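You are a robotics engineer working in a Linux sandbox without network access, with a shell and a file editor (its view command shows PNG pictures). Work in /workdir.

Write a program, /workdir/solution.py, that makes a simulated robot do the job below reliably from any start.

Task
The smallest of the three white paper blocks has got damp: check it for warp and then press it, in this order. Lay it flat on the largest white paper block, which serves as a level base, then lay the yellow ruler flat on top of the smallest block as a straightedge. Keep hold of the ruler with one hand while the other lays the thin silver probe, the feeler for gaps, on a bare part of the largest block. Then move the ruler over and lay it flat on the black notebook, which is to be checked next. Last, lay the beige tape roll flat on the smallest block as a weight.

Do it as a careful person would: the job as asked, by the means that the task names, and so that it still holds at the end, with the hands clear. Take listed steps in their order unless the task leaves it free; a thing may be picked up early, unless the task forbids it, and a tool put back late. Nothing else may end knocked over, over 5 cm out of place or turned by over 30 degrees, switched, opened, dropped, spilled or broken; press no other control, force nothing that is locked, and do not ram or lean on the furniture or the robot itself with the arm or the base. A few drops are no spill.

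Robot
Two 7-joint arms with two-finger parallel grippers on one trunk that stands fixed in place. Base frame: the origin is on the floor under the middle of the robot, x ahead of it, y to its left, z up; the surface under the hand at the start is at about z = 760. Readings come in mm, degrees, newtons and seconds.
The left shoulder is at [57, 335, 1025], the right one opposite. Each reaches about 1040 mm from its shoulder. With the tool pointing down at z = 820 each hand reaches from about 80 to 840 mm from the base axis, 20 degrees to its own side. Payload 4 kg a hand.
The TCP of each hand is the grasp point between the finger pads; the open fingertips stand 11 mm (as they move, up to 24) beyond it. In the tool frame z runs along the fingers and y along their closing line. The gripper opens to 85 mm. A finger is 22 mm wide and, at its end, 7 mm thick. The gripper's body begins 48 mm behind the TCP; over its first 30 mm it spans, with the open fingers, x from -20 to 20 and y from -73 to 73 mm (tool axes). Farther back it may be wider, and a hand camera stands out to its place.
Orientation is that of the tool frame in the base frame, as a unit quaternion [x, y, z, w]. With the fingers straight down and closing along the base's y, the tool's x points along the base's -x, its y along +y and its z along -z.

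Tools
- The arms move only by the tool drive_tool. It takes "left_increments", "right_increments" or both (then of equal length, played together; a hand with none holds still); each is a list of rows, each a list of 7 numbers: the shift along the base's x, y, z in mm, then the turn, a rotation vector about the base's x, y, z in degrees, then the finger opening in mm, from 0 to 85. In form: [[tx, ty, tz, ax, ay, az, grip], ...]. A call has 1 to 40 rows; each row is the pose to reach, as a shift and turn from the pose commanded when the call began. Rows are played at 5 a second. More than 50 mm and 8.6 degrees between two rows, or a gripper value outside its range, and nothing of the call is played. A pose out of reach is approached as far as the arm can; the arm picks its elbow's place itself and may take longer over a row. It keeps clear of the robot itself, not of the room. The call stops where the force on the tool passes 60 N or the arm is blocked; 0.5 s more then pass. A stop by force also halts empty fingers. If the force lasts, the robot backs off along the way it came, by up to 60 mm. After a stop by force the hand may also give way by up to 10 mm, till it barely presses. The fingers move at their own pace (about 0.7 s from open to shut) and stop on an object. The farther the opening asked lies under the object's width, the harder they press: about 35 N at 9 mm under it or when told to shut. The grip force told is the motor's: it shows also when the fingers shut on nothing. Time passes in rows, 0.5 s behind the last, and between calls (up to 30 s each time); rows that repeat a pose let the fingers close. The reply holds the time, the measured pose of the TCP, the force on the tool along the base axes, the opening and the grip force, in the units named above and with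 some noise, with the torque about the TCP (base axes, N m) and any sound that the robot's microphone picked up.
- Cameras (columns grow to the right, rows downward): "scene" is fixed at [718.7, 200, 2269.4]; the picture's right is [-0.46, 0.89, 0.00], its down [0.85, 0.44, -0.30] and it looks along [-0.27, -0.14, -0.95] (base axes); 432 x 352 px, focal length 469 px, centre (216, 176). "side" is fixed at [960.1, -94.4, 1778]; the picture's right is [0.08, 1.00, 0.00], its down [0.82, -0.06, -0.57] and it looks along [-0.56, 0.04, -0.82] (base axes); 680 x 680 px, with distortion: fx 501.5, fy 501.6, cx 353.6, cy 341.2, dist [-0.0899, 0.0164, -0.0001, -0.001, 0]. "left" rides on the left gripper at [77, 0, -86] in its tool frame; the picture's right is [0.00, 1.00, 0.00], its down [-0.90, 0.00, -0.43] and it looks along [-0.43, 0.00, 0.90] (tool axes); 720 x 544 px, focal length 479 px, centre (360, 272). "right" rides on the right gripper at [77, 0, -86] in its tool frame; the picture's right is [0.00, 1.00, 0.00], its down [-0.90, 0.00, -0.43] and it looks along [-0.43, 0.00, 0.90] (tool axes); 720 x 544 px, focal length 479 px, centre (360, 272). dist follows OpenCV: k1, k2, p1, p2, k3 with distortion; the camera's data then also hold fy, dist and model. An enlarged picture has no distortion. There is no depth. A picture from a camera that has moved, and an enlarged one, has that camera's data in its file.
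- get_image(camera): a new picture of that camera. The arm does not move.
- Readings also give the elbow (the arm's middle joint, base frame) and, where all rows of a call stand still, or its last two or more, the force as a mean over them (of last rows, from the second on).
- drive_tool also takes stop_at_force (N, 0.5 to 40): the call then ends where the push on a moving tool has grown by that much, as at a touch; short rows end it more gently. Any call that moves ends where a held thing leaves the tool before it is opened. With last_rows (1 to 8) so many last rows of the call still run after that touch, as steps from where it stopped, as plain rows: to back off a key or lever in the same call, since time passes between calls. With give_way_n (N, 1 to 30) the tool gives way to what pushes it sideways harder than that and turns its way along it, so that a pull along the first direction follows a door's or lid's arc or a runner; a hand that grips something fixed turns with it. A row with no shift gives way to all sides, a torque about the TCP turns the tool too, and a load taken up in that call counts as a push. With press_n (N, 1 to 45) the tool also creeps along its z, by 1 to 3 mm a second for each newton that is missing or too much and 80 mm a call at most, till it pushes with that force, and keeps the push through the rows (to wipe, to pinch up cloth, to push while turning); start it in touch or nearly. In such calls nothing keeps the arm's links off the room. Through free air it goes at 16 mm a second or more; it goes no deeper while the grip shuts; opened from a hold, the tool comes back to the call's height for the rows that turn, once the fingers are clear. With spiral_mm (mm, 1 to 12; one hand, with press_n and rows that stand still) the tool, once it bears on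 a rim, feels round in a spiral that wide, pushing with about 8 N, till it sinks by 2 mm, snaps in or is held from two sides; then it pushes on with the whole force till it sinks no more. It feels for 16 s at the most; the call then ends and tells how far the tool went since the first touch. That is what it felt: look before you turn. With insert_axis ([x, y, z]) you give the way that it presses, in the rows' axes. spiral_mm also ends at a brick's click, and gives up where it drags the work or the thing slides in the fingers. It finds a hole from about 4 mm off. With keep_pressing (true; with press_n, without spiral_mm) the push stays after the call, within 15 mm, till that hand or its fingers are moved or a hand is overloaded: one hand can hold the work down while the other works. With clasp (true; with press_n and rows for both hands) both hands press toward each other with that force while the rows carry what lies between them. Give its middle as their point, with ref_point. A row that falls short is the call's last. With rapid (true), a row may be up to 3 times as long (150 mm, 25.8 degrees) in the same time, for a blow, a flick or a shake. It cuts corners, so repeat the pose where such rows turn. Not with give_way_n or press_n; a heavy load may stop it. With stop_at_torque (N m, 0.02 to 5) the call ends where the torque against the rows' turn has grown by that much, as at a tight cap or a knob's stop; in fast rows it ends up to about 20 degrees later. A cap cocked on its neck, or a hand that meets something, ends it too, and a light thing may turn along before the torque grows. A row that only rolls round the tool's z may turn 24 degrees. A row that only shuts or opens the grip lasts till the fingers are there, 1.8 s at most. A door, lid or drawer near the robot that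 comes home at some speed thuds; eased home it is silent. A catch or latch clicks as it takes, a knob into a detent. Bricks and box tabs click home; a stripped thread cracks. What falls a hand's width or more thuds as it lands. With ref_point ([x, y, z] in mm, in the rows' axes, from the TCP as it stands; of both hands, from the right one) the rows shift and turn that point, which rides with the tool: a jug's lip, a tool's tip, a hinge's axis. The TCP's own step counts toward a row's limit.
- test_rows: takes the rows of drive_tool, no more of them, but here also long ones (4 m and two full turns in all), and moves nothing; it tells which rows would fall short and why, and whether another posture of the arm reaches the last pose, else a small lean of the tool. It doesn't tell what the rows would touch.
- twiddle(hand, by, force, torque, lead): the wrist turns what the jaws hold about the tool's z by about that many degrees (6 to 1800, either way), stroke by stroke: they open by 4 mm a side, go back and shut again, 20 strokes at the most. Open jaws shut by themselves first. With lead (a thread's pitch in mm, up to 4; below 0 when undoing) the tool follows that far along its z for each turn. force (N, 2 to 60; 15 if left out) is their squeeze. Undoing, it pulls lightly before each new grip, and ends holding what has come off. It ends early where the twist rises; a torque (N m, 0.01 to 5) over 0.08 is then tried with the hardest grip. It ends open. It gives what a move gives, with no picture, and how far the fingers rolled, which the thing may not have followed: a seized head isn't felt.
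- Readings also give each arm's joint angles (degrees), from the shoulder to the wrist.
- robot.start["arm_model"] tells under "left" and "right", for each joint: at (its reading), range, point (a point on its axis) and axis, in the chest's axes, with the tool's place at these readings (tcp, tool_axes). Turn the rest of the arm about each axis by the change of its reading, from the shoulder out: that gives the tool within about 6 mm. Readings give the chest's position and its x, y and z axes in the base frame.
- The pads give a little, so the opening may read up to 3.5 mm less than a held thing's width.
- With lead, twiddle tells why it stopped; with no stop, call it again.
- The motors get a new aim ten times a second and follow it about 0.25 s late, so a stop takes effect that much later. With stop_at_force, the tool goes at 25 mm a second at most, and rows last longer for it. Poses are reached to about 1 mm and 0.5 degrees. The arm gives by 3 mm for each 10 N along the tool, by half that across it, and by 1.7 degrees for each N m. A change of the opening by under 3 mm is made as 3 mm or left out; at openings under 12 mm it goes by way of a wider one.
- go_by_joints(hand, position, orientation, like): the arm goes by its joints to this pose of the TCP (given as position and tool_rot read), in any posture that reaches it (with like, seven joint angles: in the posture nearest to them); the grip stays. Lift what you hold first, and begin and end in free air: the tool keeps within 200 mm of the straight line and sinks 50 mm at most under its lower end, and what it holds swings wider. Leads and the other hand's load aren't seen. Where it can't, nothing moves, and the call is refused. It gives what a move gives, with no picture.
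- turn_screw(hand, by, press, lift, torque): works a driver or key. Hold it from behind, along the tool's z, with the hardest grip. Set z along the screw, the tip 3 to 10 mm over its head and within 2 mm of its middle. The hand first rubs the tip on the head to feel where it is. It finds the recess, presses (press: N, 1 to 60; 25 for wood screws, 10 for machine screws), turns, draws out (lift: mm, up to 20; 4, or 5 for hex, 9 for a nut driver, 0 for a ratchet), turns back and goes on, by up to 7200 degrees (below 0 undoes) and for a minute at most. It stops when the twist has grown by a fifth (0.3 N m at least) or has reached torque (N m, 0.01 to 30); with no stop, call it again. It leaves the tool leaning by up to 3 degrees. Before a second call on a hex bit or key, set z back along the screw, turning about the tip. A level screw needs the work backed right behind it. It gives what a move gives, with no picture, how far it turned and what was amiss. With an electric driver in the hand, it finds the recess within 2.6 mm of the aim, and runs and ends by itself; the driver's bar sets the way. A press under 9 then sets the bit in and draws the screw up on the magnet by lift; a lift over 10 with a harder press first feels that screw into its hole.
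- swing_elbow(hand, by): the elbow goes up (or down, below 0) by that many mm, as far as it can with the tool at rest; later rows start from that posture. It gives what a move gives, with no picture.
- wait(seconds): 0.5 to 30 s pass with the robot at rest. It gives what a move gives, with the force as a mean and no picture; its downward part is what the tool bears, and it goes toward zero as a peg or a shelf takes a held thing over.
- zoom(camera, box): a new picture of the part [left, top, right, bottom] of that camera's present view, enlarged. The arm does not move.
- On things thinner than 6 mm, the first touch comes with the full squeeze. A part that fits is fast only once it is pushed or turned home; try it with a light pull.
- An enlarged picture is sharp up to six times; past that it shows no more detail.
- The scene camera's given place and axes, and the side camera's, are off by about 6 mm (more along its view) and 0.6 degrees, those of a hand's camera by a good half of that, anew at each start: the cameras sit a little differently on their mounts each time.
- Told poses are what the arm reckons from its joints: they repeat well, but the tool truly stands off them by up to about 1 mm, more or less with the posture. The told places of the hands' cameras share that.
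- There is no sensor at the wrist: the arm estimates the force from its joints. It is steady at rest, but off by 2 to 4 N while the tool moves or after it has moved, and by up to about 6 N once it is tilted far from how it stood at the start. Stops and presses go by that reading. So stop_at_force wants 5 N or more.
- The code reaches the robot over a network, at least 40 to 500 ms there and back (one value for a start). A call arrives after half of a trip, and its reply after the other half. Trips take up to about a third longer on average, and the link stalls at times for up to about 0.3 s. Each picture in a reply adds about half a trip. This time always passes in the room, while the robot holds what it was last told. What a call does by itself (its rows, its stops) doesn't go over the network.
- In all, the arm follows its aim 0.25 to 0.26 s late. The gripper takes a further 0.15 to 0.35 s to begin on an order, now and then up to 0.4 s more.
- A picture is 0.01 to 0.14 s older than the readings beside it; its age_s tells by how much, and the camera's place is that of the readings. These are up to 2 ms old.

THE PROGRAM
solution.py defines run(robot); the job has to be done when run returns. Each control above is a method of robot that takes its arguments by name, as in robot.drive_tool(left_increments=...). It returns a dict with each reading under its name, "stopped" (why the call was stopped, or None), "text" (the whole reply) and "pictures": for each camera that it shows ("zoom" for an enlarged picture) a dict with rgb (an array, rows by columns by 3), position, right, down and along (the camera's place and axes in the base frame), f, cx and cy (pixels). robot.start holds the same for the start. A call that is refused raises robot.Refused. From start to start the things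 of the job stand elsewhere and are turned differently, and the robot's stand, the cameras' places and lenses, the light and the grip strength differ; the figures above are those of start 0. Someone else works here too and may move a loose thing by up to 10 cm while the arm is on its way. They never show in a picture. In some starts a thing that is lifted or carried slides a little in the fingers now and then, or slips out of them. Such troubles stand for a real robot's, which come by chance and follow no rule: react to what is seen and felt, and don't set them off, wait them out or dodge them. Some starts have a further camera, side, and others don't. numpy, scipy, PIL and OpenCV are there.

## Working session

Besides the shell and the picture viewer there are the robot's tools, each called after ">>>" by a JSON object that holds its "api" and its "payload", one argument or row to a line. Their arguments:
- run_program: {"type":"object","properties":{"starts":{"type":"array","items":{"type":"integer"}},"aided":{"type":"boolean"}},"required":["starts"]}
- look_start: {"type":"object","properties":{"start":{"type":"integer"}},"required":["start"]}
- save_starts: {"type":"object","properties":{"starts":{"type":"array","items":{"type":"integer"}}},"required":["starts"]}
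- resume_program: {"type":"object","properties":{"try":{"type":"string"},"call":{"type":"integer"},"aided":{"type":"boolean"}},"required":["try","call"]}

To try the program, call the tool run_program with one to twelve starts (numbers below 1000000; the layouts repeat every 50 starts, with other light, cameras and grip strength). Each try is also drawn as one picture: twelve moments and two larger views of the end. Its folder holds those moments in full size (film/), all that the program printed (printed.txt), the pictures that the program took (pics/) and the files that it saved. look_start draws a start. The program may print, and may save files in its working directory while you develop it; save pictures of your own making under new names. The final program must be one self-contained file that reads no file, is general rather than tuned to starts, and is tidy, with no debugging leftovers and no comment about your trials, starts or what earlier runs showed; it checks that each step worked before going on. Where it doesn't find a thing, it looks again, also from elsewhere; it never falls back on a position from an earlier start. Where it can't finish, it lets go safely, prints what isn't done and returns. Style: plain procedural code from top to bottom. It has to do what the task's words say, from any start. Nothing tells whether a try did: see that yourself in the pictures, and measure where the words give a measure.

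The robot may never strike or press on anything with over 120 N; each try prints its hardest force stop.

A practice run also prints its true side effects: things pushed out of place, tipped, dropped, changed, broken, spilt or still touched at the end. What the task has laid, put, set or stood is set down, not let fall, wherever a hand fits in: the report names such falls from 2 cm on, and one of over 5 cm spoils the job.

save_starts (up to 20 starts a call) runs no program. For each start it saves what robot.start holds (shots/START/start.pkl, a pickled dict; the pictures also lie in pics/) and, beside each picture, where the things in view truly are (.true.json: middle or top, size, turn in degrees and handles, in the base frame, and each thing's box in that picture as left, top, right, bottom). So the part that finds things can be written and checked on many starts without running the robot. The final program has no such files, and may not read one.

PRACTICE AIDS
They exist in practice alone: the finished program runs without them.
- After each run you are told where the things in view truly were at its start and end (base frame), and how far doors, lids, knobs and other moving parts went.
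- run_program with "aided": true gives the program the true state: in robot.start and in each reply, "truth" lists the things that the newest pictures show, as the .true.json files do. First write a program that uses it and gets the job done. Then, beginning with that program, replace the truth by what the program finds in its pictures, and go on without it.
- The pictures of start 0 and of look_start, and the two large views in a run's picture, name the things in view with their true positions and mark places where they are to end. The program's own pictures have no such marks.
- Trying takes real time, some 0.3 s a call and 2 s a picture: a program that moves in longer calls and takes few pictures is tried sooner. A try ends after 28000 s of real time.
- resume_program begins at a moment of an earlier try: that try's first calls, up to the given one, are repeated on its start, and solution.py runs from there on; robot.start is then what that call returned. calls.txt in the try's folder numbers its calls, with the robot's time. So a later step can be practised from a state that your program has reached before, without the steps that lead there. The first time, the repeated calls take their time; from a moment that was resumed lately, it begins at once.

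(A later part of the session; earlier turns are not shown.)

```bash
cd /workdir && cat src/e_job.py
```

```text
# -------------------------------------------------------- choosing the grips

def pinch(name, along, aside, opening, turn=0.0):
    """A one-handed grip: its middle and yaw in the thing's axes, and the room that the fingers need."""
    fingers = np.vstack([patch(-12, 12, opening / 2, opening / 2 + 13), patch(-12, 12, -opening / 2 - 13, -opening / 2)])
    middle = to_base(np.array([0.0, 0.0, turn]), [along, aside])
    return SimpleNamespace(middle=middle, turn=turn, opening=opening, cost=0.0,
                           fingers=to_base(np.array([*middle, turn]), fingers))


def grips_on(name):
    """All the ways to take a thing, each with a cost for being off balance or a tight fit."""
    length, width, _ = SIZE[name]
    grips = []
    if name == "small block":
        for turn, half in ((0.0, length / 2), (90.0, width / 2)):
            for aside in (0.0, -12.0, 12.0):
                grip = SimpleNamespace(middle=aside * heading(turn + 90), turn=turn, half=half, cost=abs(aside) / 4)
                fingers = np.vstack([patch(half + 4, half + 26, -12, 12), patch(-half - 26, -half - 4, -12, 12)])
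                grip.fingers = to_base(np.array([*grip.middle, turn]), fingers)
                grips.append(grip)
    elif name == "tape":
        for turn in np.arange(0.0, 360.0, 20.0):
            grips.append(pinch(name, 0.0, (width - TAPE_WALL) / 2, TAPE_WALL + 18.0, turn))
    else:
        ample = 9.0 if name == "probe" else 6.0
        ends = np.arange(60.0, length / 2 - 12.0, 20.0)
        for along in (0.0, -12.0, 12.0, -24.0, 24.0, *ends, *-ends):
            off_balance = abs(along) / 8 if abs(along) < END_GRIP else 27.0 + abs(along) / 40
            for play, aside in ((ample, 0.0), (5.0, 0.0), (4.0, 0.0), (4.0, -1.5), (4.0, 1.5)):
                grips.append(pinch(name, along, aside, width + 2 * play))
                grips[-1].cost = off_balance + (ample - play) / 2 + abs(aside) / 2
    return grips


def pinch_pose(hand, place, grip, z):
    point = to_base(place, grip.middle)
    return at_height(point, z + tip_length(grip.opening)), easy_yaw(hand, point, place[2] + grip.turn), 0.0


def clasp_poses(middle, line, half, z):
    """Both shut hands leaning in on a block, their tips half its span from its middle and at height z."""
    poses = {}
    for hand, side in SIDE.items():
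        yaw, lean = line - 90.0, -side * CLASP_LEAN
        inner, outer = attitude(yaw, lean).apply([[0.0, -7.0 * side, 24.0], [0.0, 7.0 * side, 24.0]])
        poses[hand] = (at_height(middle + side * half * heading(line) - inner[:2], z - outer[2]), yaw, lean)
    return poses


def clasp_line(place, grip):
    """The direction from the right hand to the left one."""
    return 105.0 + wrap(place[2] + grip.turn - 105.0, 180.0)


def grip_merit(job, hand, name, place, grip, room):
    """Room for the fingers less the grip's cost; under zero the grip is a last resort."""
    free = clearance(room, to_base(place, grip.fingers))
    cost = grip.cost
    if name == "small block":
        line = clasp_line(place, grip)
        poses = clasp_poses(to_base(place, grip.middle), line, grip.half, HOVER)
        if not 45.0 < line < 150.0 or not all(in_reach(side, pose) for side, pose in poses.items()):
            return -np.inf
        cost += abs(line - 100.0) / 15
    else:
        pose = pinch_pose(hand, place, grip, HOVER)
        if not in_reach(hand, pose):
            return -np.inf
        if name == "tape":
            cost += abs(wrap(bearing(pose[0][:2] - place[:2]) + 130.0)) / 30
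    return 20.0 + min(free, 8.0) - cost if free >= 1.0 else 3.0 * (free - 1.0) - cost / 2


def best_grip(job, hand, name, place, room):
    grips = grips_on(name)
    merits = [grip_merit(job, hand, name, place, grip, room) for grip in grips]
    return max(merits), grips[int(np.argmax(merits))]


def slide_free(job, hand, name, room):
    """Press a thing that is hemmed in with the shut fingertips, and slide it to where it can be taken."""
    place = job.places[name]
    length, width, _ = SIZE[name]
    body = to_base(place, patch(-length / 2, length / 2, -width / 2, width / 2, step=6.0))
    least = min(2.0, clearance(room, body) - 1.0)
    choices = []
    for way in heading(place[2] + np.arange(0.0, 360.0, 30.0)).T:
        for distance in (8.0, 16.0, 24.0, 36.0, 48.0, 64.0, 80.0, 96.0, 112.0):
            shifted = place + [*(distance * way), 0.0, 0.0]
            if clearance(room, body + distance * way) < least or clearance(job.mat, to_base(shifted, patch(-15, 15, -15, 15))) == 0:
                break
            choices.append((best_grip(job, hand, name, shifted, room)[0] - distance / 10, *(distance * way)))
    if not choices or max(choices)[0] < 0.0:
        return False
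    shift = np.array(max(choices)[1:])
    job.grip[hand] = 0.0
    above = (at_height(place[:2], HOVER + tip_length(0.0)), easy_yaw(hand, place, place[2] + 90.0), 0.0)
    if travel(job, {hand: above}) and still_there(job, name, hand):
        if -7.0 < touch_down(job, hand, top_of(job, name)) - top_of(job, name) < 10.0:
            shares = [0.0, 0.0, 0.0, *np.linspace(0.0, 1.0, int(np.linalg.norm(shift) / 4) + 2)]
            drive(job, {hand: [[*(share * shift), 0, 0, 0, 0, 0] for share in shares]}, press_n=8.0)
            job.places[name] = place + [*shift, 0.0, 0.0]
        move(job, {hand: at_level(job, hand, HOVER)}, step=15.0)
    return True


def choose_grip(job, hand, name):
    """The best grip on a thing, after sliding it clear of its neighbours if need be."""
    for slides_left in (2, 1, 0):
        room = room_around(job, name, job.places[name][3])
        merit, grip = best_grip(job, hand, name, job.places[name], room)
        if merit > 0.0 or name == "tape" or not slides_left or not slide_free(job, hand, name, room):
            break
        find(job, hand, name)
    if merit == -np.inf:
        raise RuntimeError(f"the {name} is out of reach")
    return grip


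# ------------------------------------------------------ carrying in one hand

def shut_on(job, hand, name, surface):
    """Shut the fingers on a thing; on a thin one with their tips bearing lightly on the surface beside it."""
    level = surface + {"tape": 4.0, "probe": -1.0, "ruler": -3.0}[name]
    drive(job, {hand: [[0, 0, level + tip_length(grip_width(name)) - position(job, hand)[2], 0, 0, 0, job.grip[hand]]]})
    set_grip(job, hand, max(0.0, grip_width(name) - 12.0))
    take_load(job, hand, name)
    seat = job.seat[hand]
    seat[3] = surface - tip_height(job, hand)
    if name == "tape":
        seat[:2] = 0.0, np.sign(seat[1]) * (SIZE[name][1] - TAPE_WALL) / 2
    else:
        seat[1:3] = 0.0, 180.0 * np.round(seat[2] / 180.0)


def try_pinch(job, hand, name, grip):
    """Come down round a thing, feel for the surface, see that it is between the fingers, and lift it."""
    job.grip[hand] = grip.opening
    if not (travel(job, {hand: pinch_pose(hand, job.places[name], grip, HOVER)}) and still_there(job, name, hand)):
        return False
    place = job.places[name]
    if not move(job, {hand: pinch_pose(hand, place, grip, max(CARRY, top_of(job, name) + 15.0))}, step=15.0):
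        return False
    surface = touch_down(job, hand, place[3])
    if surface > place[3] + 2.5:
        print(f"The fingers met something beside the {name}.")
        note_snag(job, name, grip)
        return False
    if not still_there(job, name, hand):
        return False
    shut_on(job, hand, name, surface)
    if holds(job, hand):
        move(job, {hand: at_level(job, hand, carry_level(job, hand))}, step=8.0)
    return holds(job, hand) == name


def pick_up(job, hand, name):
    """Take a thing in one hand. It is sought anew after a fall or a miss, and after two misses its neighbours too."""
    for misses in range(TRIES):
        for other in RESTS_ON[name]:
            if misses % 3 == 2 and depth_in(job, job.places[name][:2], other) > -STRAY:
                locate(job, hand, other)
        if misses or job.leniency[name]:
            find(job, hand, name)
        if try_pinch(job, hand, name, choose_grip(job, hand, name)):
            return
        job.grip[hand] = max(job.grip[hand], grip_width(name) + 8.0)
        move(job, {hand: at_level(job, hand, max(HOVER, tip_height(job, hand)))}, step=15.0)
    raise RuntimeError(f"the {name} could not be picked up")


def carry_pose(job, hand, point, yaw, lean=0.0):
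    """The pose that carries the middle of the hand's load over a point."""
    seat = job.seat[hand]
    tips = at_height(point - to_base(np.array([0.0, 0.0, yaw]), seat[:2]), carry_level(job, hand))
    return tips - attitude(yaw, lean).apply([0.0, 0.0, tip_length(gap(job, hand))]), yaw, lean


def set_down(job, hand):
    """Lower the load, if there is one, on to whatever is under it, and let go."""
    if holds(job, hand):
        touch_down(job, hand, TABLE)
        holds(job, hand)
        let_go(job, hand)


def held_by_end(job, hand):
    return abs(job.seat[hand][0]) > END_GRIP


def lower_on(job, hand, base):
    """Lower the load till it rests on the base. A ruler held by its end would tip unfelt, so that goes by height."""
    expected = top_of(job, base) - job.seat[hand][3]
    if held_by_end(job, hand):
        return move(job, {hand: at_level(job, hand, expected)}, step=3.0, stop_at_force=15.0)
    sag = 22.0 if job.held[hand] == "tape" else 5.0
    return -5.0 < touch_down(job, hand, expected) - expected < sag


def lay_on(job, hand, base, plan):
    """Carry the load to where plan says on the base and lower it till it rests, keeping the grip.

    False if either hand lost its load on the way, or if this one had to set it down to go and look for the base.
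    """
    name, loads = job.held[hand], list(job.held.values())
    for _ in range(3):
        arrived = travel(job, {hand: plan(job)})
        if [holds(job, other) for other in SIDE] != loads:
            return False
        if still_there(job, base, hand):
            rests = arrived and travel(job, {hand: plan(job)}) and lower_on(job, hand, base)
            if [holds(job, other) for other in SIDE] != loads:
                return False
            if rests and still_there(job, base, hand):
                return True
        print(f"The {base} is not under the {name} as it should be.")
        if not (base == "notebook" and find_under_load(job, hand, base)):
            break
    set_down(job, hand)
    park(job, "right" if hand == "left" else "left")
    if base == "small block":
        locate(job, hand, "large block")
    find(job, hand, base)
    return False


# ---------------------------------------------------------- where things go

def probe_spot(job, way):
    return job.places["large block"][:2] + (SIZE["large block"][0] / 2 - 32.0) * heading(way)


def small_block_goal(job, grip):
    """Place for the small block: square on the large one, at the end that leaves the other to the right hand."""
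    large = job.places["large block"]
    axis = 80.0 + wrap(large[2] - 80.0, 180.0)
    if not in_reach("right", (at_height(probe_spot(job, axis + 180.0), CARRY), 0.0, 0.0)):
        axis += 180.0
    line = 92.0 + wrap(axis - 92.0, 90.0)
    lengthwise = abs(wrap(line - grip.turn - axis, 180.0)) < 45.0
    return np.array([*(large[:2] + (40.0 if lengthwise else 50.0) * heading(axis)), line - grip.turn])


def bare_end(job):
    """The direction from the small block to the roomier end of the large one."""
    large = job.places["large block"]
    return large[2] + (180.0 if to_thing(large, job.places["small block"][:2])[0] > 0.0 else 0.0)


def ruler_on_block(job):
    """Across the small block, far enough from the probe's spot to leave room for the other hand."""
    way, middle = bare_end(job), job.places["small block"][:2]
    point = middle - np.clip(142.0 - np.linalg.norm(middle - probe_spot(job, way)), 6.0, 25.0) * heading(way)
    return carry_pose(job, "left", point, easy_yaw("left", point, way + 90.0))


def probe_on_block(job):
    """Across the large block's bare end, with the right hand leaning away from the left one."""
    way = bare_end(job)
    point = probe_spot(job, way)
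    yaw = easy_yaw("right", point, way + 90.0)
    point = point - NEEDLE / 2 * heading(yaw + job.seat["right"][2])
    poses = [carry_pose(job, "right", point, yaw, lean * np.sign(wrap(yaw - way))) for lean in (10.0, 5.0, 0.0)]
    return next((pose for pose in poses if in_reach("right", pose)), poses[-1])


def ruler_on_notebook(job):
    """Along the notebook, off its spiral, and with the ends clear of the things around it."""
    notebook = job.places["notebook"]
    room = room_around(job, "notebook", top_of(job, "notebook"))
    length, width, _ = SIZE["ruler"]
    body = patch(-length / 2, length / 2, -width / 2, width / 2)
    choices = []
    for turn in (0.0, -10.0, 10.0, -20.0, 20.0):
        for along in (0.0, -12.0, 12.0, -24.0, 24.0):
            place = np.array([*to_base(notebook, [along, 0.0]), notebook[2] + turn])
            choices.append((min(clearance(room, to_base(place, body)), 15.0) - abs(turn) / 4 - abs(along) / 4, *place))
    point, yaw = np.array(max(choices)[1:3]), max(choices)[3]
    return carry_pose(job, "left", point, easy_yaw("left", point, yaw))


def tape_on_block(job):
    point = job.places["small block"][:2]
    return carry_pose(job, "right", point, easy_yaw("right", point, job.yaw["right"], 360.0))


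# --------------------------------------------------- carrying in both hands

def clasp_move(job, shift, turn=0.0, step=10.0, settle=2):
    """Shift and turn the small block, which the hands press between them."""
    count = int(np.clip(np.ceil(max(np.linalg.norm(shift) / step, abs(turn) / 2.5)), 1, 40 - settle))
    shares = [0.5 - 0.5 * np.cos(np.pi * min(1.0, (row + 1) / count)) for row in range(count + settle)]
    rows = [[*(share * np.asarray(shift)), 0.0, 0.0, share * turn, 0.0] for share in shares]
    middle = (position(job, "left") - position(job, "right")) / 2
    drive(job, {"left": rows, "right": rows}, clasp=True, press_n=CLASP_FORCE, ref_point=middle.tolist())


def clasp_is_up(job):
    """Whether the hands hold the small block high enough to carry it over the other things."""
    return holds(job, "right") and job.places["small block"][3] > CLASP_CARRY - 12.0


def unclasp(job):
    """Set the small block down if it is still held, ease both hands off sideways and lift them."""
    if holds(job, "right"):
        place = job.places["small block"]
        clasp_move(job, [0.0, 0.0, support_under(job, "small block", place) - place[3]], step=3.0)
        drop_load(job, "right")
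    way = heading(bearing(position(job, "left") - position(job, "right")))
    steps = ((4, 0), (8, 0), (12, 1), (16, 2), (20, 4), (24, 7))
    drive(job, {hand: [[*(side * out * way), up, 0, 0, 0, 0] for out, up in steps] for hand, side in SIDE.items()})
    move(job, {hand: at_level(job, hand, HOVER) for hand in SIDE}, step=15.0)


def try_clasp(job, grip):
    """Bring the shut hands down on two sides of the small block, press it between them and lift it."""
    job.grip.update(left=0.0, right=0.0)
    place = job.places["small block"]
    if not travel(job, clasp_poses(to_base(place, grip.middle), clasp_line(place, grip), grip.half + 5.0, HOVER)):
        return False
    if not still_there(job, "small block", "left", "right"):
        return False
    place = job.places["small block"]
    middle, line = to_base(place, grip.middle), clasp_line(place, grip)
    move(job, clasp_poses(middle, line, grip.half + 4.0, place[3] + 28.0), step=15.0)
    beside = clasp_poses(middle, line, grip.half + 4.0, place[3] + 1.5)
    for _ in range(3):
        if move(job, beside, step=3.0, stop_at_force=7.0):
            break
    if any(position(job, hand)[2] > pose[0][2] + 2.0 for hand, pose in beside.items()):
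        print("A hand met something beside the small block.")
        note_snag(job, "small block", grip)
        return False
    if not still_there(job, "small block", "left", "right"):
        return False
    job.clasp_span = 2 * grip.half
    clasp_move(job, np.zeros(3), settle=14)
    take_load(job, "right", "small block")
    if holds(job, "right"):
        clasp_move(job, [0.0, 0.0, CLASP_CARRY - job.places["small block"][3]], step=4.0)
    if clasp_is_up(job):
        return True
    unclasp(job)
    return False


def carry_to_large_block(job, grip):
    """Bring the clasped block over its place, and see that the large block is still under it."""
    seen = False
    for _ in range(2 * TRIES):
        goal, place = small_block_goal(job, grip), job.places["small block"]
        shift, turn = goal[:2] - place[:2], wrap(goal[2] - place[2], 180.0)
        if np.linalg.norm(shift) > 4.0 or abs(turn) > 2.5:
            clasp_move(job, at_height(shift, 0.0), turn)
            seen = seen and np.linalg.norm(shift) < 20.0
        elif seen:
            return
        else:
            seen = still_there(job, "large block", "left", "right")
            if not seen and not find_under_load(job, "right", "large block"):
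                return
        if not clasp_is_up(job):
            return


# ---------------------------------------------------------------- the steps

def small_block_is_laid(job, bare=0.0):
    """Whether it lies wholly on the large block, and leaves so long an end of that bare."""
    corners = to_base(job.places["small block"], footprint("small block"))
    along = to_thing(job.places["large block"], corners)[:, 0]
    return (depth_in(job, corners, "large block").min() > 1.0
            and SIZE["large block"][0] / 2 - min(along.max(), -along.min()) > bare)


def probe_is_laid(job):
    points = to_base(job.places["probe"], patch(-SIZE["probe"][0] / 2, SIZE["probe"][0] / 2 + NEEDLE, 0.0, 0.0))
    return depth_in(job, points, "large block").min() > 0.0 and depth_in(job, points, "small block").max() < -6.0


def ruler_is_laid(job):
    return np.linalg.norm(job.places["ruler"][:2] - job.places["notebook"][:2]) < 45.0


def tape_is_laid(job):
    return np.linalg.norm(job.places["tape"][:2] - job.places["small block"][:2]) < 20.0


def lay_small_block(job):
    """The block is wider than a gripper opens, so both hands carry it between them."""
    for _ in range(TRIES):
        if small_block_is_laid(job, bare=75.0):
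            return
        grip = choose_grip(job, "right", "small block")
        clasped = try_clasp(job, grip)
        if clasped:
            carry_to_large_block(job, grip)
            unclasp(job)
        travel(job, {hand: at_level(job, hand, HOVER) for hand in SIDE})
        park(job, "left")
        if clasped:
            locate(job, "right", "large block", "small block")
        else:
            find(job, "right", "small block")
    raise RuntimeError("the small block could not be laid on the large one")


def hold_ruler_on_block(job, regrip):
    """Lay the ruler on the small block and keep it pressed there.

    A ruler that may sit askew in the fingers is let lie flat first, and one held by its end is left to be taken anew.
    """
    if not lay_on(job, "left", "small block", ruler_on_block):
        return False
    if held_by_end(job, "left"):
        let_go(job, "left")
        return False
    if regrip:
        drop_load(job, "left")
        set_grip(job, "left", grip_width("ruler") + 8.0)
        surface = touch_down(job, "left", top_of(job, "small block"))
        shut_on(job, "left", "ruler", surface)
    drive(job, {"left": [[0, 0, -3.0, 0, 0, 0, job.grip["left"]]]})
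    return holds(job, "left") == "ruler"


def release_probe(job):
    """Let the probe go and see where it lies. Silver on white is faint, so a second look may be needed."""
    let_go(job, "right", CARRY + 6.0)
    if not still_there(job, "probe", "right"):
        job.leniency["probe"] += 1
        move(job, {"right": at_level(job, "right", HOVER)}, step=15.0)
        if not still_there(job, "probe", "right"):
            return False
    return probe_is_laid(job)


def check_for_warp(job):
    """Hold the ruler on the small block with the left hand while the right one lays the probe."""
    ruler_picks = 0
    for _ in range(TRIES):
        if not holds(job, "right"):
            park(job, "left")
            pick_up(job, "right", "probe")
        park(job, "right")
        if not holds(job, "left"):
            pick_up(job, "left", "ruler")
            ruler_picks += 1
        if not (holds(job, "right") and hold_ruler_on_block(job, regrip=ruler_picks > 1)):
            continue
        if holds(job, "right") and lay_on(job, "right", "large block", probe_on_block) and holds(job, "left"):
            laid = release_probe(job) and holds(job, "left")
            park(job, "right")
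            if laid:
                return
        elif not holds(job, "right"):
            park(job, "right")
    raise RuntimeError("the probe could not be laid while the ruler was held")


def move_onto(job, hand, name, base, plan, is_laid):
    """Lay a thing on a base, let go, and see that it lies there."""
    for _ in range(TRIES):
        if not holds(job, hand):
            pick_up(job, hand, name)
        if not lay_on(job, hand, base, plan):
            continue
        let_go(job, hand)
        locate(job, hand, base, name)
        if is_laid(job):
            park(job, hand)
            return
    raise RuntimeError(f"the {name} could not be laid on the {base}")


def give_up(job):
    """Set down whatever is held where it is, and take the hands away."""
    if holds(job, "right") == "small block":
        unclasp(job)
    for hand in SIDE:
        set_down(job, hand)
    for hand in SIDE:
        park(job, hand)


def run(robot):
    job = SimpleNamespace(
        robot=robot, now=robot.start, places={}, hunch={}, leniency=dict.fromkeys(SIZE, 0), seat={}, clasp_span=0.0,
        clutter=np.ones(grid(MAP_BOX, 1.0).shape[:2], np.uint8), mat=None, safe_spots=None, snags=[],
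        mount={hand: np.zeros(6) for hand in SIDE}, grip=dict.fromkeys(SIDE, OPEN),
        yaw=dict.fromkeys(SIDE, 0.0), held=dict.fromkeys(SIDE))
    steps = ["lay the small block on the large one", "hold the ruler on it and lay the probe",
             "lay the ruler on the notebook", "lay the tape on the small block"]
    done = 0
    try:
        for hand in SIDE:
            if job.now[hand + "_joint angles"][6] < 0.0:
                unwind(job, hand)
        views = survey(job, list(SIDE))
        outline_desk(job, views)
        calibrate(job, views)
        missing = [name for name in SIZE if not recognise(job, name, views)]
        update_map(job, views)
        for name in missing:
            hand = "left" if job.hunch[name][1] > 0.0 else "right"
            find(job, hand, name)
            park(job, hand)

        for _ in range(3):
            done = 0
            lay_small_block(job)
            done = 1
            check_for_warp(job)
            done = 2
            move_onto(job, "left", "ruler", "notebook", ruler_on_notebook, ruler_is_laid)
            locate(job, "right", "large block", "small block", "probe")
            if small_block_is_laid(job) and probe_is_laid(job):
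                break
        else:
            raise RuntimeError("the small block or the probe does not stay on the large block")
        done = 3
        move_onto(job, "right", "tape", "small block", tape_on_block, tape_is_laid)
        print("Done.")
    except (RuntimeError, robot.Refused) as reason:
        print(f"Stopped: {reason}. Not done: {'; '.join(steps[done:])}.")
        give_up(job)
```

```bash
cd /workdir && cat src/a_head.py
```

```text
"""Check the small paper block for warp, then press it under the tape roll.

Lengths are in mm and angles in degrees, in the base frame. A thing's place is
[x, y, heading of its long side, height of its underside]. A hand's pose is
(TCP position, yaw, lean): yaw is the way its camera faces, and lean tips the
tool about that direction.
"""
from types import SimpleNamespace

import cv2
import numpy as np
from scipy.optimize import least_squares, linprog
from scipy.spatial.transform import Rotation

TABLE = 760.0
SIDE = {"left": 1, "right": -1}
SHOULDER = {"left": np.array([57.0, 335.0, 1025.0]), "right": np.array([57.0, -335.0, 1025.0])}
ARM_SPAN = (245.0, 725.0)    # shoulder to wrist, nearly folded and nearly stretched
ARM_POSTURE = [-10.0, 25.0, -45.0, 85.0, 20.0, 80.0, 140.0]      # elbow up and out, wrist unwound
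HAND_LENGTH = 309.0      # wrist to TCP
OPEN = 85.0

# Length, width and height. The probe's are those of its handle.
SIZE = {
    "large block": (260.0, 180.0, 10.0),
    "small block": (150.0, 105.0, 10.0),
    "notebook": (210.0, 149.0, 12.5),
    "ruler": (312.0, 34.0, 3.0),
    "probe": (96.0, 6.5, 6.5),
    "tape": (112.0, 112.0, 25.0),
}
NEEDLE = 44.0            # the probe's thin end, ahead of its handle
TAPE_WALL = 18.0
SPIRAL = 7.0             # how far the notebook's rings stand out
FLAT = ("large block", "notebook", "small block")
RESTS_ON = {"large block": (), "notebook": (), "small block": FLAT[:2], "tape": FLAT,
            "ruler": (*FLAT, "tape"), "probe": (*FLAT, "tape")}
SLACK = {"notebook": 4.0, "tape": 2.5, "probe": 2.3, "ruler": 2.5}      # how far a ragged or raised rim may stray
STRAY = 130.0            # how far from its last place a thing is sought at first
CAMERA_PLAY = 2.0        # how far one view may be off against the others

HOVER = TABLE + 65.0     # fingertip height for the last look at a thing
CARRY = TABLE + 36.0     # fingertip height with a load: just over all that lies about
CLASP_CARRY = CARRY - 4.0
TAPE_CARRY = CARRY + 12.0        # the roll may slide down in the fingers
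LOOKOUT = 430.0          # camera height over the table for a wide view
DESK_MARGIN = 55.0       # how far inside the mat a load stays, lest it slip and reach the floor
END_GRIP = 45.0          # a grip farther than this from the middle is no longer over the base
CLASP_LEAN = 15.0
CLASP_FORCE = 22.0
TRIES = 12

MAP_BOX = (150.0, 850.0, -780.0, 860.0)      # x from, x to, y from, y to


# ---------------------------------------------------------------- geometry

def heading(angle):
    return np.array([np.cos(np.radians(angle)), np.sin(np.radians(angle))])


def bearing(vector):
    return np.degrees(np.arctan2(vector[1], vector[0]))


def wrap(angle, period=360.0):
    return (angle + period / 2) % period - period / 2


def to_base(place, points):
    """Points given along and across a thing, as base x and y."""
    return place[:2] + np.asarray(points) @ np.array([heading(place[2]), heading(place[2] + 90)])


def to_thing(place, points):
    return (np.asarray(points) - place[:2]) @ np.array([heading(place[2]), heading(place[2] + 90)]).T


def at_height(points, z):
    points = np.asarray(points, float)
    return np.concatenate([points, np.broadcast_to(z, points.shape[:-1])[..., None]], axis=-1)


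def patch(u_from, u_to, v_from, v_to, step=4.0):
    """Points that cover a rectangle, its rim included."""
    u = np.linspace(u_from, u_to, int(abs(u_to - u_from) / step) + 2)
    v = np.linspace(v_from, v_to, int(abs(v_to - v_from) / step) + 2)
    return np.stack(np.meshgrid(u, v), axis=-1).reshape(-1, 2)


def footprint(name, grow=0.0):
    """The corners of a thing's outer outline, in its own axes."""
    u, v = SIZE[name][0] / 2 + grow, SIZE[name][1] / 2 + grow
    if name == "tape":
        return u * heading(np.arange(0, 360, 10)).T
    ahead = u + (NEEDLE if name == "probe" else 0.0)
    return np.array([[-u, -v], [ahead, -v], [ahead, v], [-u, v]])


def solid(name, place, grow=0.0):
    """The corners of a thing's body in the base frame."""
    corners = to_base(place, footprint(name, grow))
    return np.vstack([at_height(corners, place[3]), at_height(corners, place[3] + SIZE[name][2])])


def depth_in(job, points, name):
    """How far each point lies inside a thing's outline; under zero it is outside."""
    length, width, _ = SIZE[name]
    u, v = np.abs(to_thing(job.places[name], points)).T
    return length / 2 - np.hypot(u, v) if name == "tape" else np.minimum(length / 2 - u, width / 2 - v)


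def top_of(job, name):
    return job.places[name][3] + SIZE[name][2]


def support_under(job, name, place):
    """The height of the middle of a thing's underside, as it rests flat or askew on the table and on other things."""
    length, width, _ = SIZE[name]
    points = footprint(name) if name == "tape" else patch(-length / 2, length / 2, -width / 2, width / 2, step=6.0)
    heights = np.full(len(points), TABLE)
    for other in (set(RESTS_ON[name]) & set(job.places)) - set(job.held.values()):
        over = depth_in(job, to_base(place, points), other) > 3.0
        heights[over] = np.maximum(heights[over], top_of(job, other))
    if np.ptp(heights) == 0.0:
        return heights[0]
    return linprog([0.0, 0.0, 1.0], -at_height(points, 1.0), -heights, bounds=(None, None)).fun


def tip_length(gap):
    """How far the fingertips stand beyond the TCP at this opening."""
    return np.interp(gap, [0, 12, 25, 40, 55, 70, 85], [23.9, 24.2, 23.8, 22.3, 19.9, 16.2, 10.8])


def grip_width(name):
    return TAPE_WALL if name == "tape" else SIZE[name][1]


def attitude(yaw, lean=0.0):
    return Rotation.from_euler("ZXY", [yaw, lean, 180.0], degrees=True)


def easy_yaw(hand, point, yaw, period=180.0):
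    """The least turned yaw of this direction that keeps the wrist off its end stop."""
    limit = bearing(point[:2] - SHOULDER[hand][:2]) - 20.0 * SIDE[hand]
    return limit + SIDE[hand] * ((SIDE[hand] * (yaw - limit)) % period)


def in_reach(hand, pose):
    wrist = pose[0] - attitude(pose[1], pose[2]).apply([0.0, 0.0, HAND_LENGTH])
    return ARM_SPAN[0] < np.linalg.norm(wrist - SHOULDER[hand]) < ARM_SPAN[1]


# ------------------------------------------------------------------ motion

def position(job, hand):
    return np.array(job.now[hand + "_position"], float)


def rotation(job, hand):
    return Rotation.from_quat(job.now[hand + "_tool_rot"])


def gap(job, hand):
    return job.now[hand + "_finger_gap"]


def fingertips(job, hand):
    return position(job, hand) + rotation(job, hand).apply([0.0, 0.0, tip_length(gap(job, hand))])


def tip_height(job, hand):
    return fingertips(job, hand)[2]


def take_load(job, hand, name):
    """Note how a thing sits in the hand, so that its place can follow the hand."""
    place, tips = job.places[name], fingertips(job, hand)
    frame = np.array([*tips[:2], job.yaw[hand]])
    job.held[hand], job.leniency[name], job.snags = name, 0, []
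    job.seat[hand] = np.array([*to_thing(frame, place[:2]), wrap(place[2] - frame[2]), place[3] - tips[2]])


def drop_load(job, hand):
    """Note that the load has left the hand and lies on what is under it."""
    name, job.held[hand] = job.held[hand], None
    job.places[name][3] = support_under(job, name, job.places[name])


def carry_level(job, hand):
    """The fingertips' height at which the hand, with its load if it has one, clears the things on the table."""
    name = job.held[hand]
    return (TAPE_CARRY if name == "tape" else CARRY) - (job.seat[hand][3] if name else 0.0)


def drive(job, rows, **options):
    """Play rows, and keep up with each wrist's whole turns and each load's place."""
    increments = {hand + "_increments": np.round(hand_rows, 3).tolist() for hand, hand_rows in rows.items()}
    job.now = job.robot.drive_tool(**increments, **options)
    for hand in rows:
        job.yaw[hand] += wrap(bearing(rotation(job, hand).apply([-1.0, 0.0, 0.0])) - job.yaw[hand])
        if job.held[hand]:
            tips, seat = fingertips(job, hand), job.seat[hand]
            middle = to_base(np.array([*tips[:2], job.yaw[hand]]), seat[:2])
            job.places[job.held[hand]] = np.array([*middle, job.yaw[hand] + seat[2], tips[2] + seat[3]])
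    return job.now["stopped"]


def row_to(job, hand, point, yaw, lean):
    turn = (attitude(yaw, lean) * rotation(job, hand).inv()).as_rotvec(degrees=True)
    return [*(point - position(job, hand)), *turn, job.grip[hand]]


def lean_of(job, hand):
    upright = Rotation.from_euler("z", -job.yaw[hand], degrees=True) * rotation(job, hand)
    return bearing(upright.apply([0.0, 1.0, 0.0])[1:])


def move(job, goals, step=45.0, **options):
    """Take each hand straight to its pose. False if one was stopped or fell short."""
    starts = {hand: np.array([*position(job, hand), job.yaw[hand], lean_of(job, hand)]) for hand in goals}
    ways = {hand: np.array([*point, yaw, lean]) - starts[hand] for hand, (point, yaw, lean) in goals.items()}
    count = max(max(1.0, np.linalg.norm(way[:3]) / step, np.linalg.norm(way[3:]) / 7.0) for way in ways.values())
    shares = np.linspace(0.0, 1.0, int(np.ceil(count)) + 1)[1:]
    for part in np.array_split(shares, int(np.ceil(len(shares) / 22))):
        poses = {hand: starts[hand] + np.outer(part, ways[hand]) for hand in goals}
        rows = {hand: [row_to(job, hand, pose[:3], pose[3], pose[4]) for pose in poses[hand]] for hand in goals}
        if drive(job, rows, **options):
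            return False
        for hand in goals:
            if np.linalg.norm(position(job, hand) - poses[hand][-1, :3]) > 4.0 or abs(job.yaw[hand] - poses[hand][-1, 3]) > 1.5:
                return False
    return True


def at_level(job, hand, z):
    """The hand's present pose with its fingertips at this height."""
    return position(job, hand) + [0.0, 0.0, z - tip_height(job, hand)], job.yaw[hand], lean_of(job, hand)


def unwind(job, hand):
    """Bring an empty hand's arm into its usual posture, high over its own side of the desk."""
    point, yaw = np.array([450.0, 330.0 * SIDE[hand], TABLE + 300.0]), 20.0 * SIDE[hand]
    move(job, {hand: at_level(job, hand, max(tip_height(job, hand), TABLE + 160.0))})
    job.now = job.robot.go_by_joints(hand=hand, position=point.tolist(),
                                     orientation=attitude(yaw).as_quat().tolist(), like=ARM_POSTURE)
    job.yaw[hand] = yaw


def travel(job, goals):
    """Move through free air, rising first from among the things on the table. False if it did not get there."""
    loads = [job.held[hand] for hand in goals]
    for _ in range(2):
        low = {hand: at_level(job, hand, carry_level(job, hand)) for hand in goals
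               if tip_height(job, hand) < carry_level(job, hand) - 4.0}
        if (not low or move(job, low, step=12.0)) and move(job, goals, step=25.0 if any(loads) else 45.0):
            return True
        if [holds(job, hand) for hand in goals] != loads:
            break
        for hand in goals:
            if not job.held[hand] and not -150.0 < job.now[hand + "_joint angles"][6] < 173.0:
                unwind(job, hand)
    return False


def set_grip(job, hand, opening):
    job.grip[hand] = opening
    drive(job, {hand: [[0, 0, 0, 0, 0, 0, opening]] * 2})


def touch_down(job, hand, surface):
    """Lower the hand till it is felt to bear on something. Returns the fingertips' height."""
    goal = {hand: at_level(job, hand, TABLE - 6.0)}
    load, stopped_at = job.held[hand], np.inf
    while not move(job, goal, step=3.0, stop_at_force=6.0) and holds(job, hand) == load:
        height = tip_height(job, hand)
        if height < surface + 1.5 or height > stopped_at - 1.0:
            break
        stopped_at = height
    return tip_height(job, hand)


def clasp_holds(job):
    """Whether both hands press, and stand the small block's span apart."""
    apart = position(job, "left") - position(job, "right")
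    forces = np.array(job.now["left_contact_force"]) - job.now["right_contact_force"]
    return forces @ apart / np.linalg.norm(apart) > 10.0 and 10.0 < np.linalg.norm(apart) - job.clasp_span < 30.0


def pinch_holds(job, hand):
    """Whether the fingers stand the load's width apart. A tape roll that is taken askew seems thicker."""
    name = job.held[hand]
    return -4.0 < gap(job, hand) - grip_width(name) < (9.0 if name == "tape" else 4.0)


def holds(job, hand):
    """The name of what the hand still holds, if anything."""
    name = job.held[hand]
    if name and not (clasp_holds(job) if name == "small block" else pinch_holds(job, hand)):
        print(f"The {name} is not in the {hand} hand.")
        job.leniency[name] += 2
        drop_load(job, hand)
    return job.held[hand]


def let_go(job, hand, height=HOVER + 20.0):
    """Open a little where the load rests, and lift the fingers straight off it."""
    if job.held[hand]:
        drop_load(job, hand)
    set_grip(job, hand, min(OPEN, gap(job, hand) + 12.0))
    move(job, {hand: at_level(job, hand, height)}, step=15.0)


def park(job, hand):
    """Take a hand out to its own side: high when empty, low over a clear spot of the desk with a load."""
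    if holds(job, hand):
        room, here = room_around(job, job.held[hand], TABLE), job.places[job.held[hand]][:2]
        spots = [over_desk(job, spot) for spot in patch(420.0, 600.0, 380.0 * SIDE[hand], 500.0 * SIDE[hand], step=30.0)]
        spot = max(spots, key=lambda point: min(clearance(room, point), 60.0) - np.linalg.norm(point - here) / 8)
        travel(job, {hand: carry_pose(job, hand, spot, easy_yaw(hand, spot, job.yaw[hand]))})
        return
    spot = np.array([440.0, 460.0 * SIDE[hand]])
    if SIDE[hand] * position(job, hand)[1] < 250.0 and tip_height(job, hand) < HOVER - 10.0:
        travel(job, {hand: (at_height((spot + position(job, hand)[:2]) / 2, HOVER + 20.0), job.yaw[hand], 0.0)})
    travel(job, {hand: (at_height(spot, TABLE + 220.0), 45.0 * SIDE[hand], 0.0)})
```

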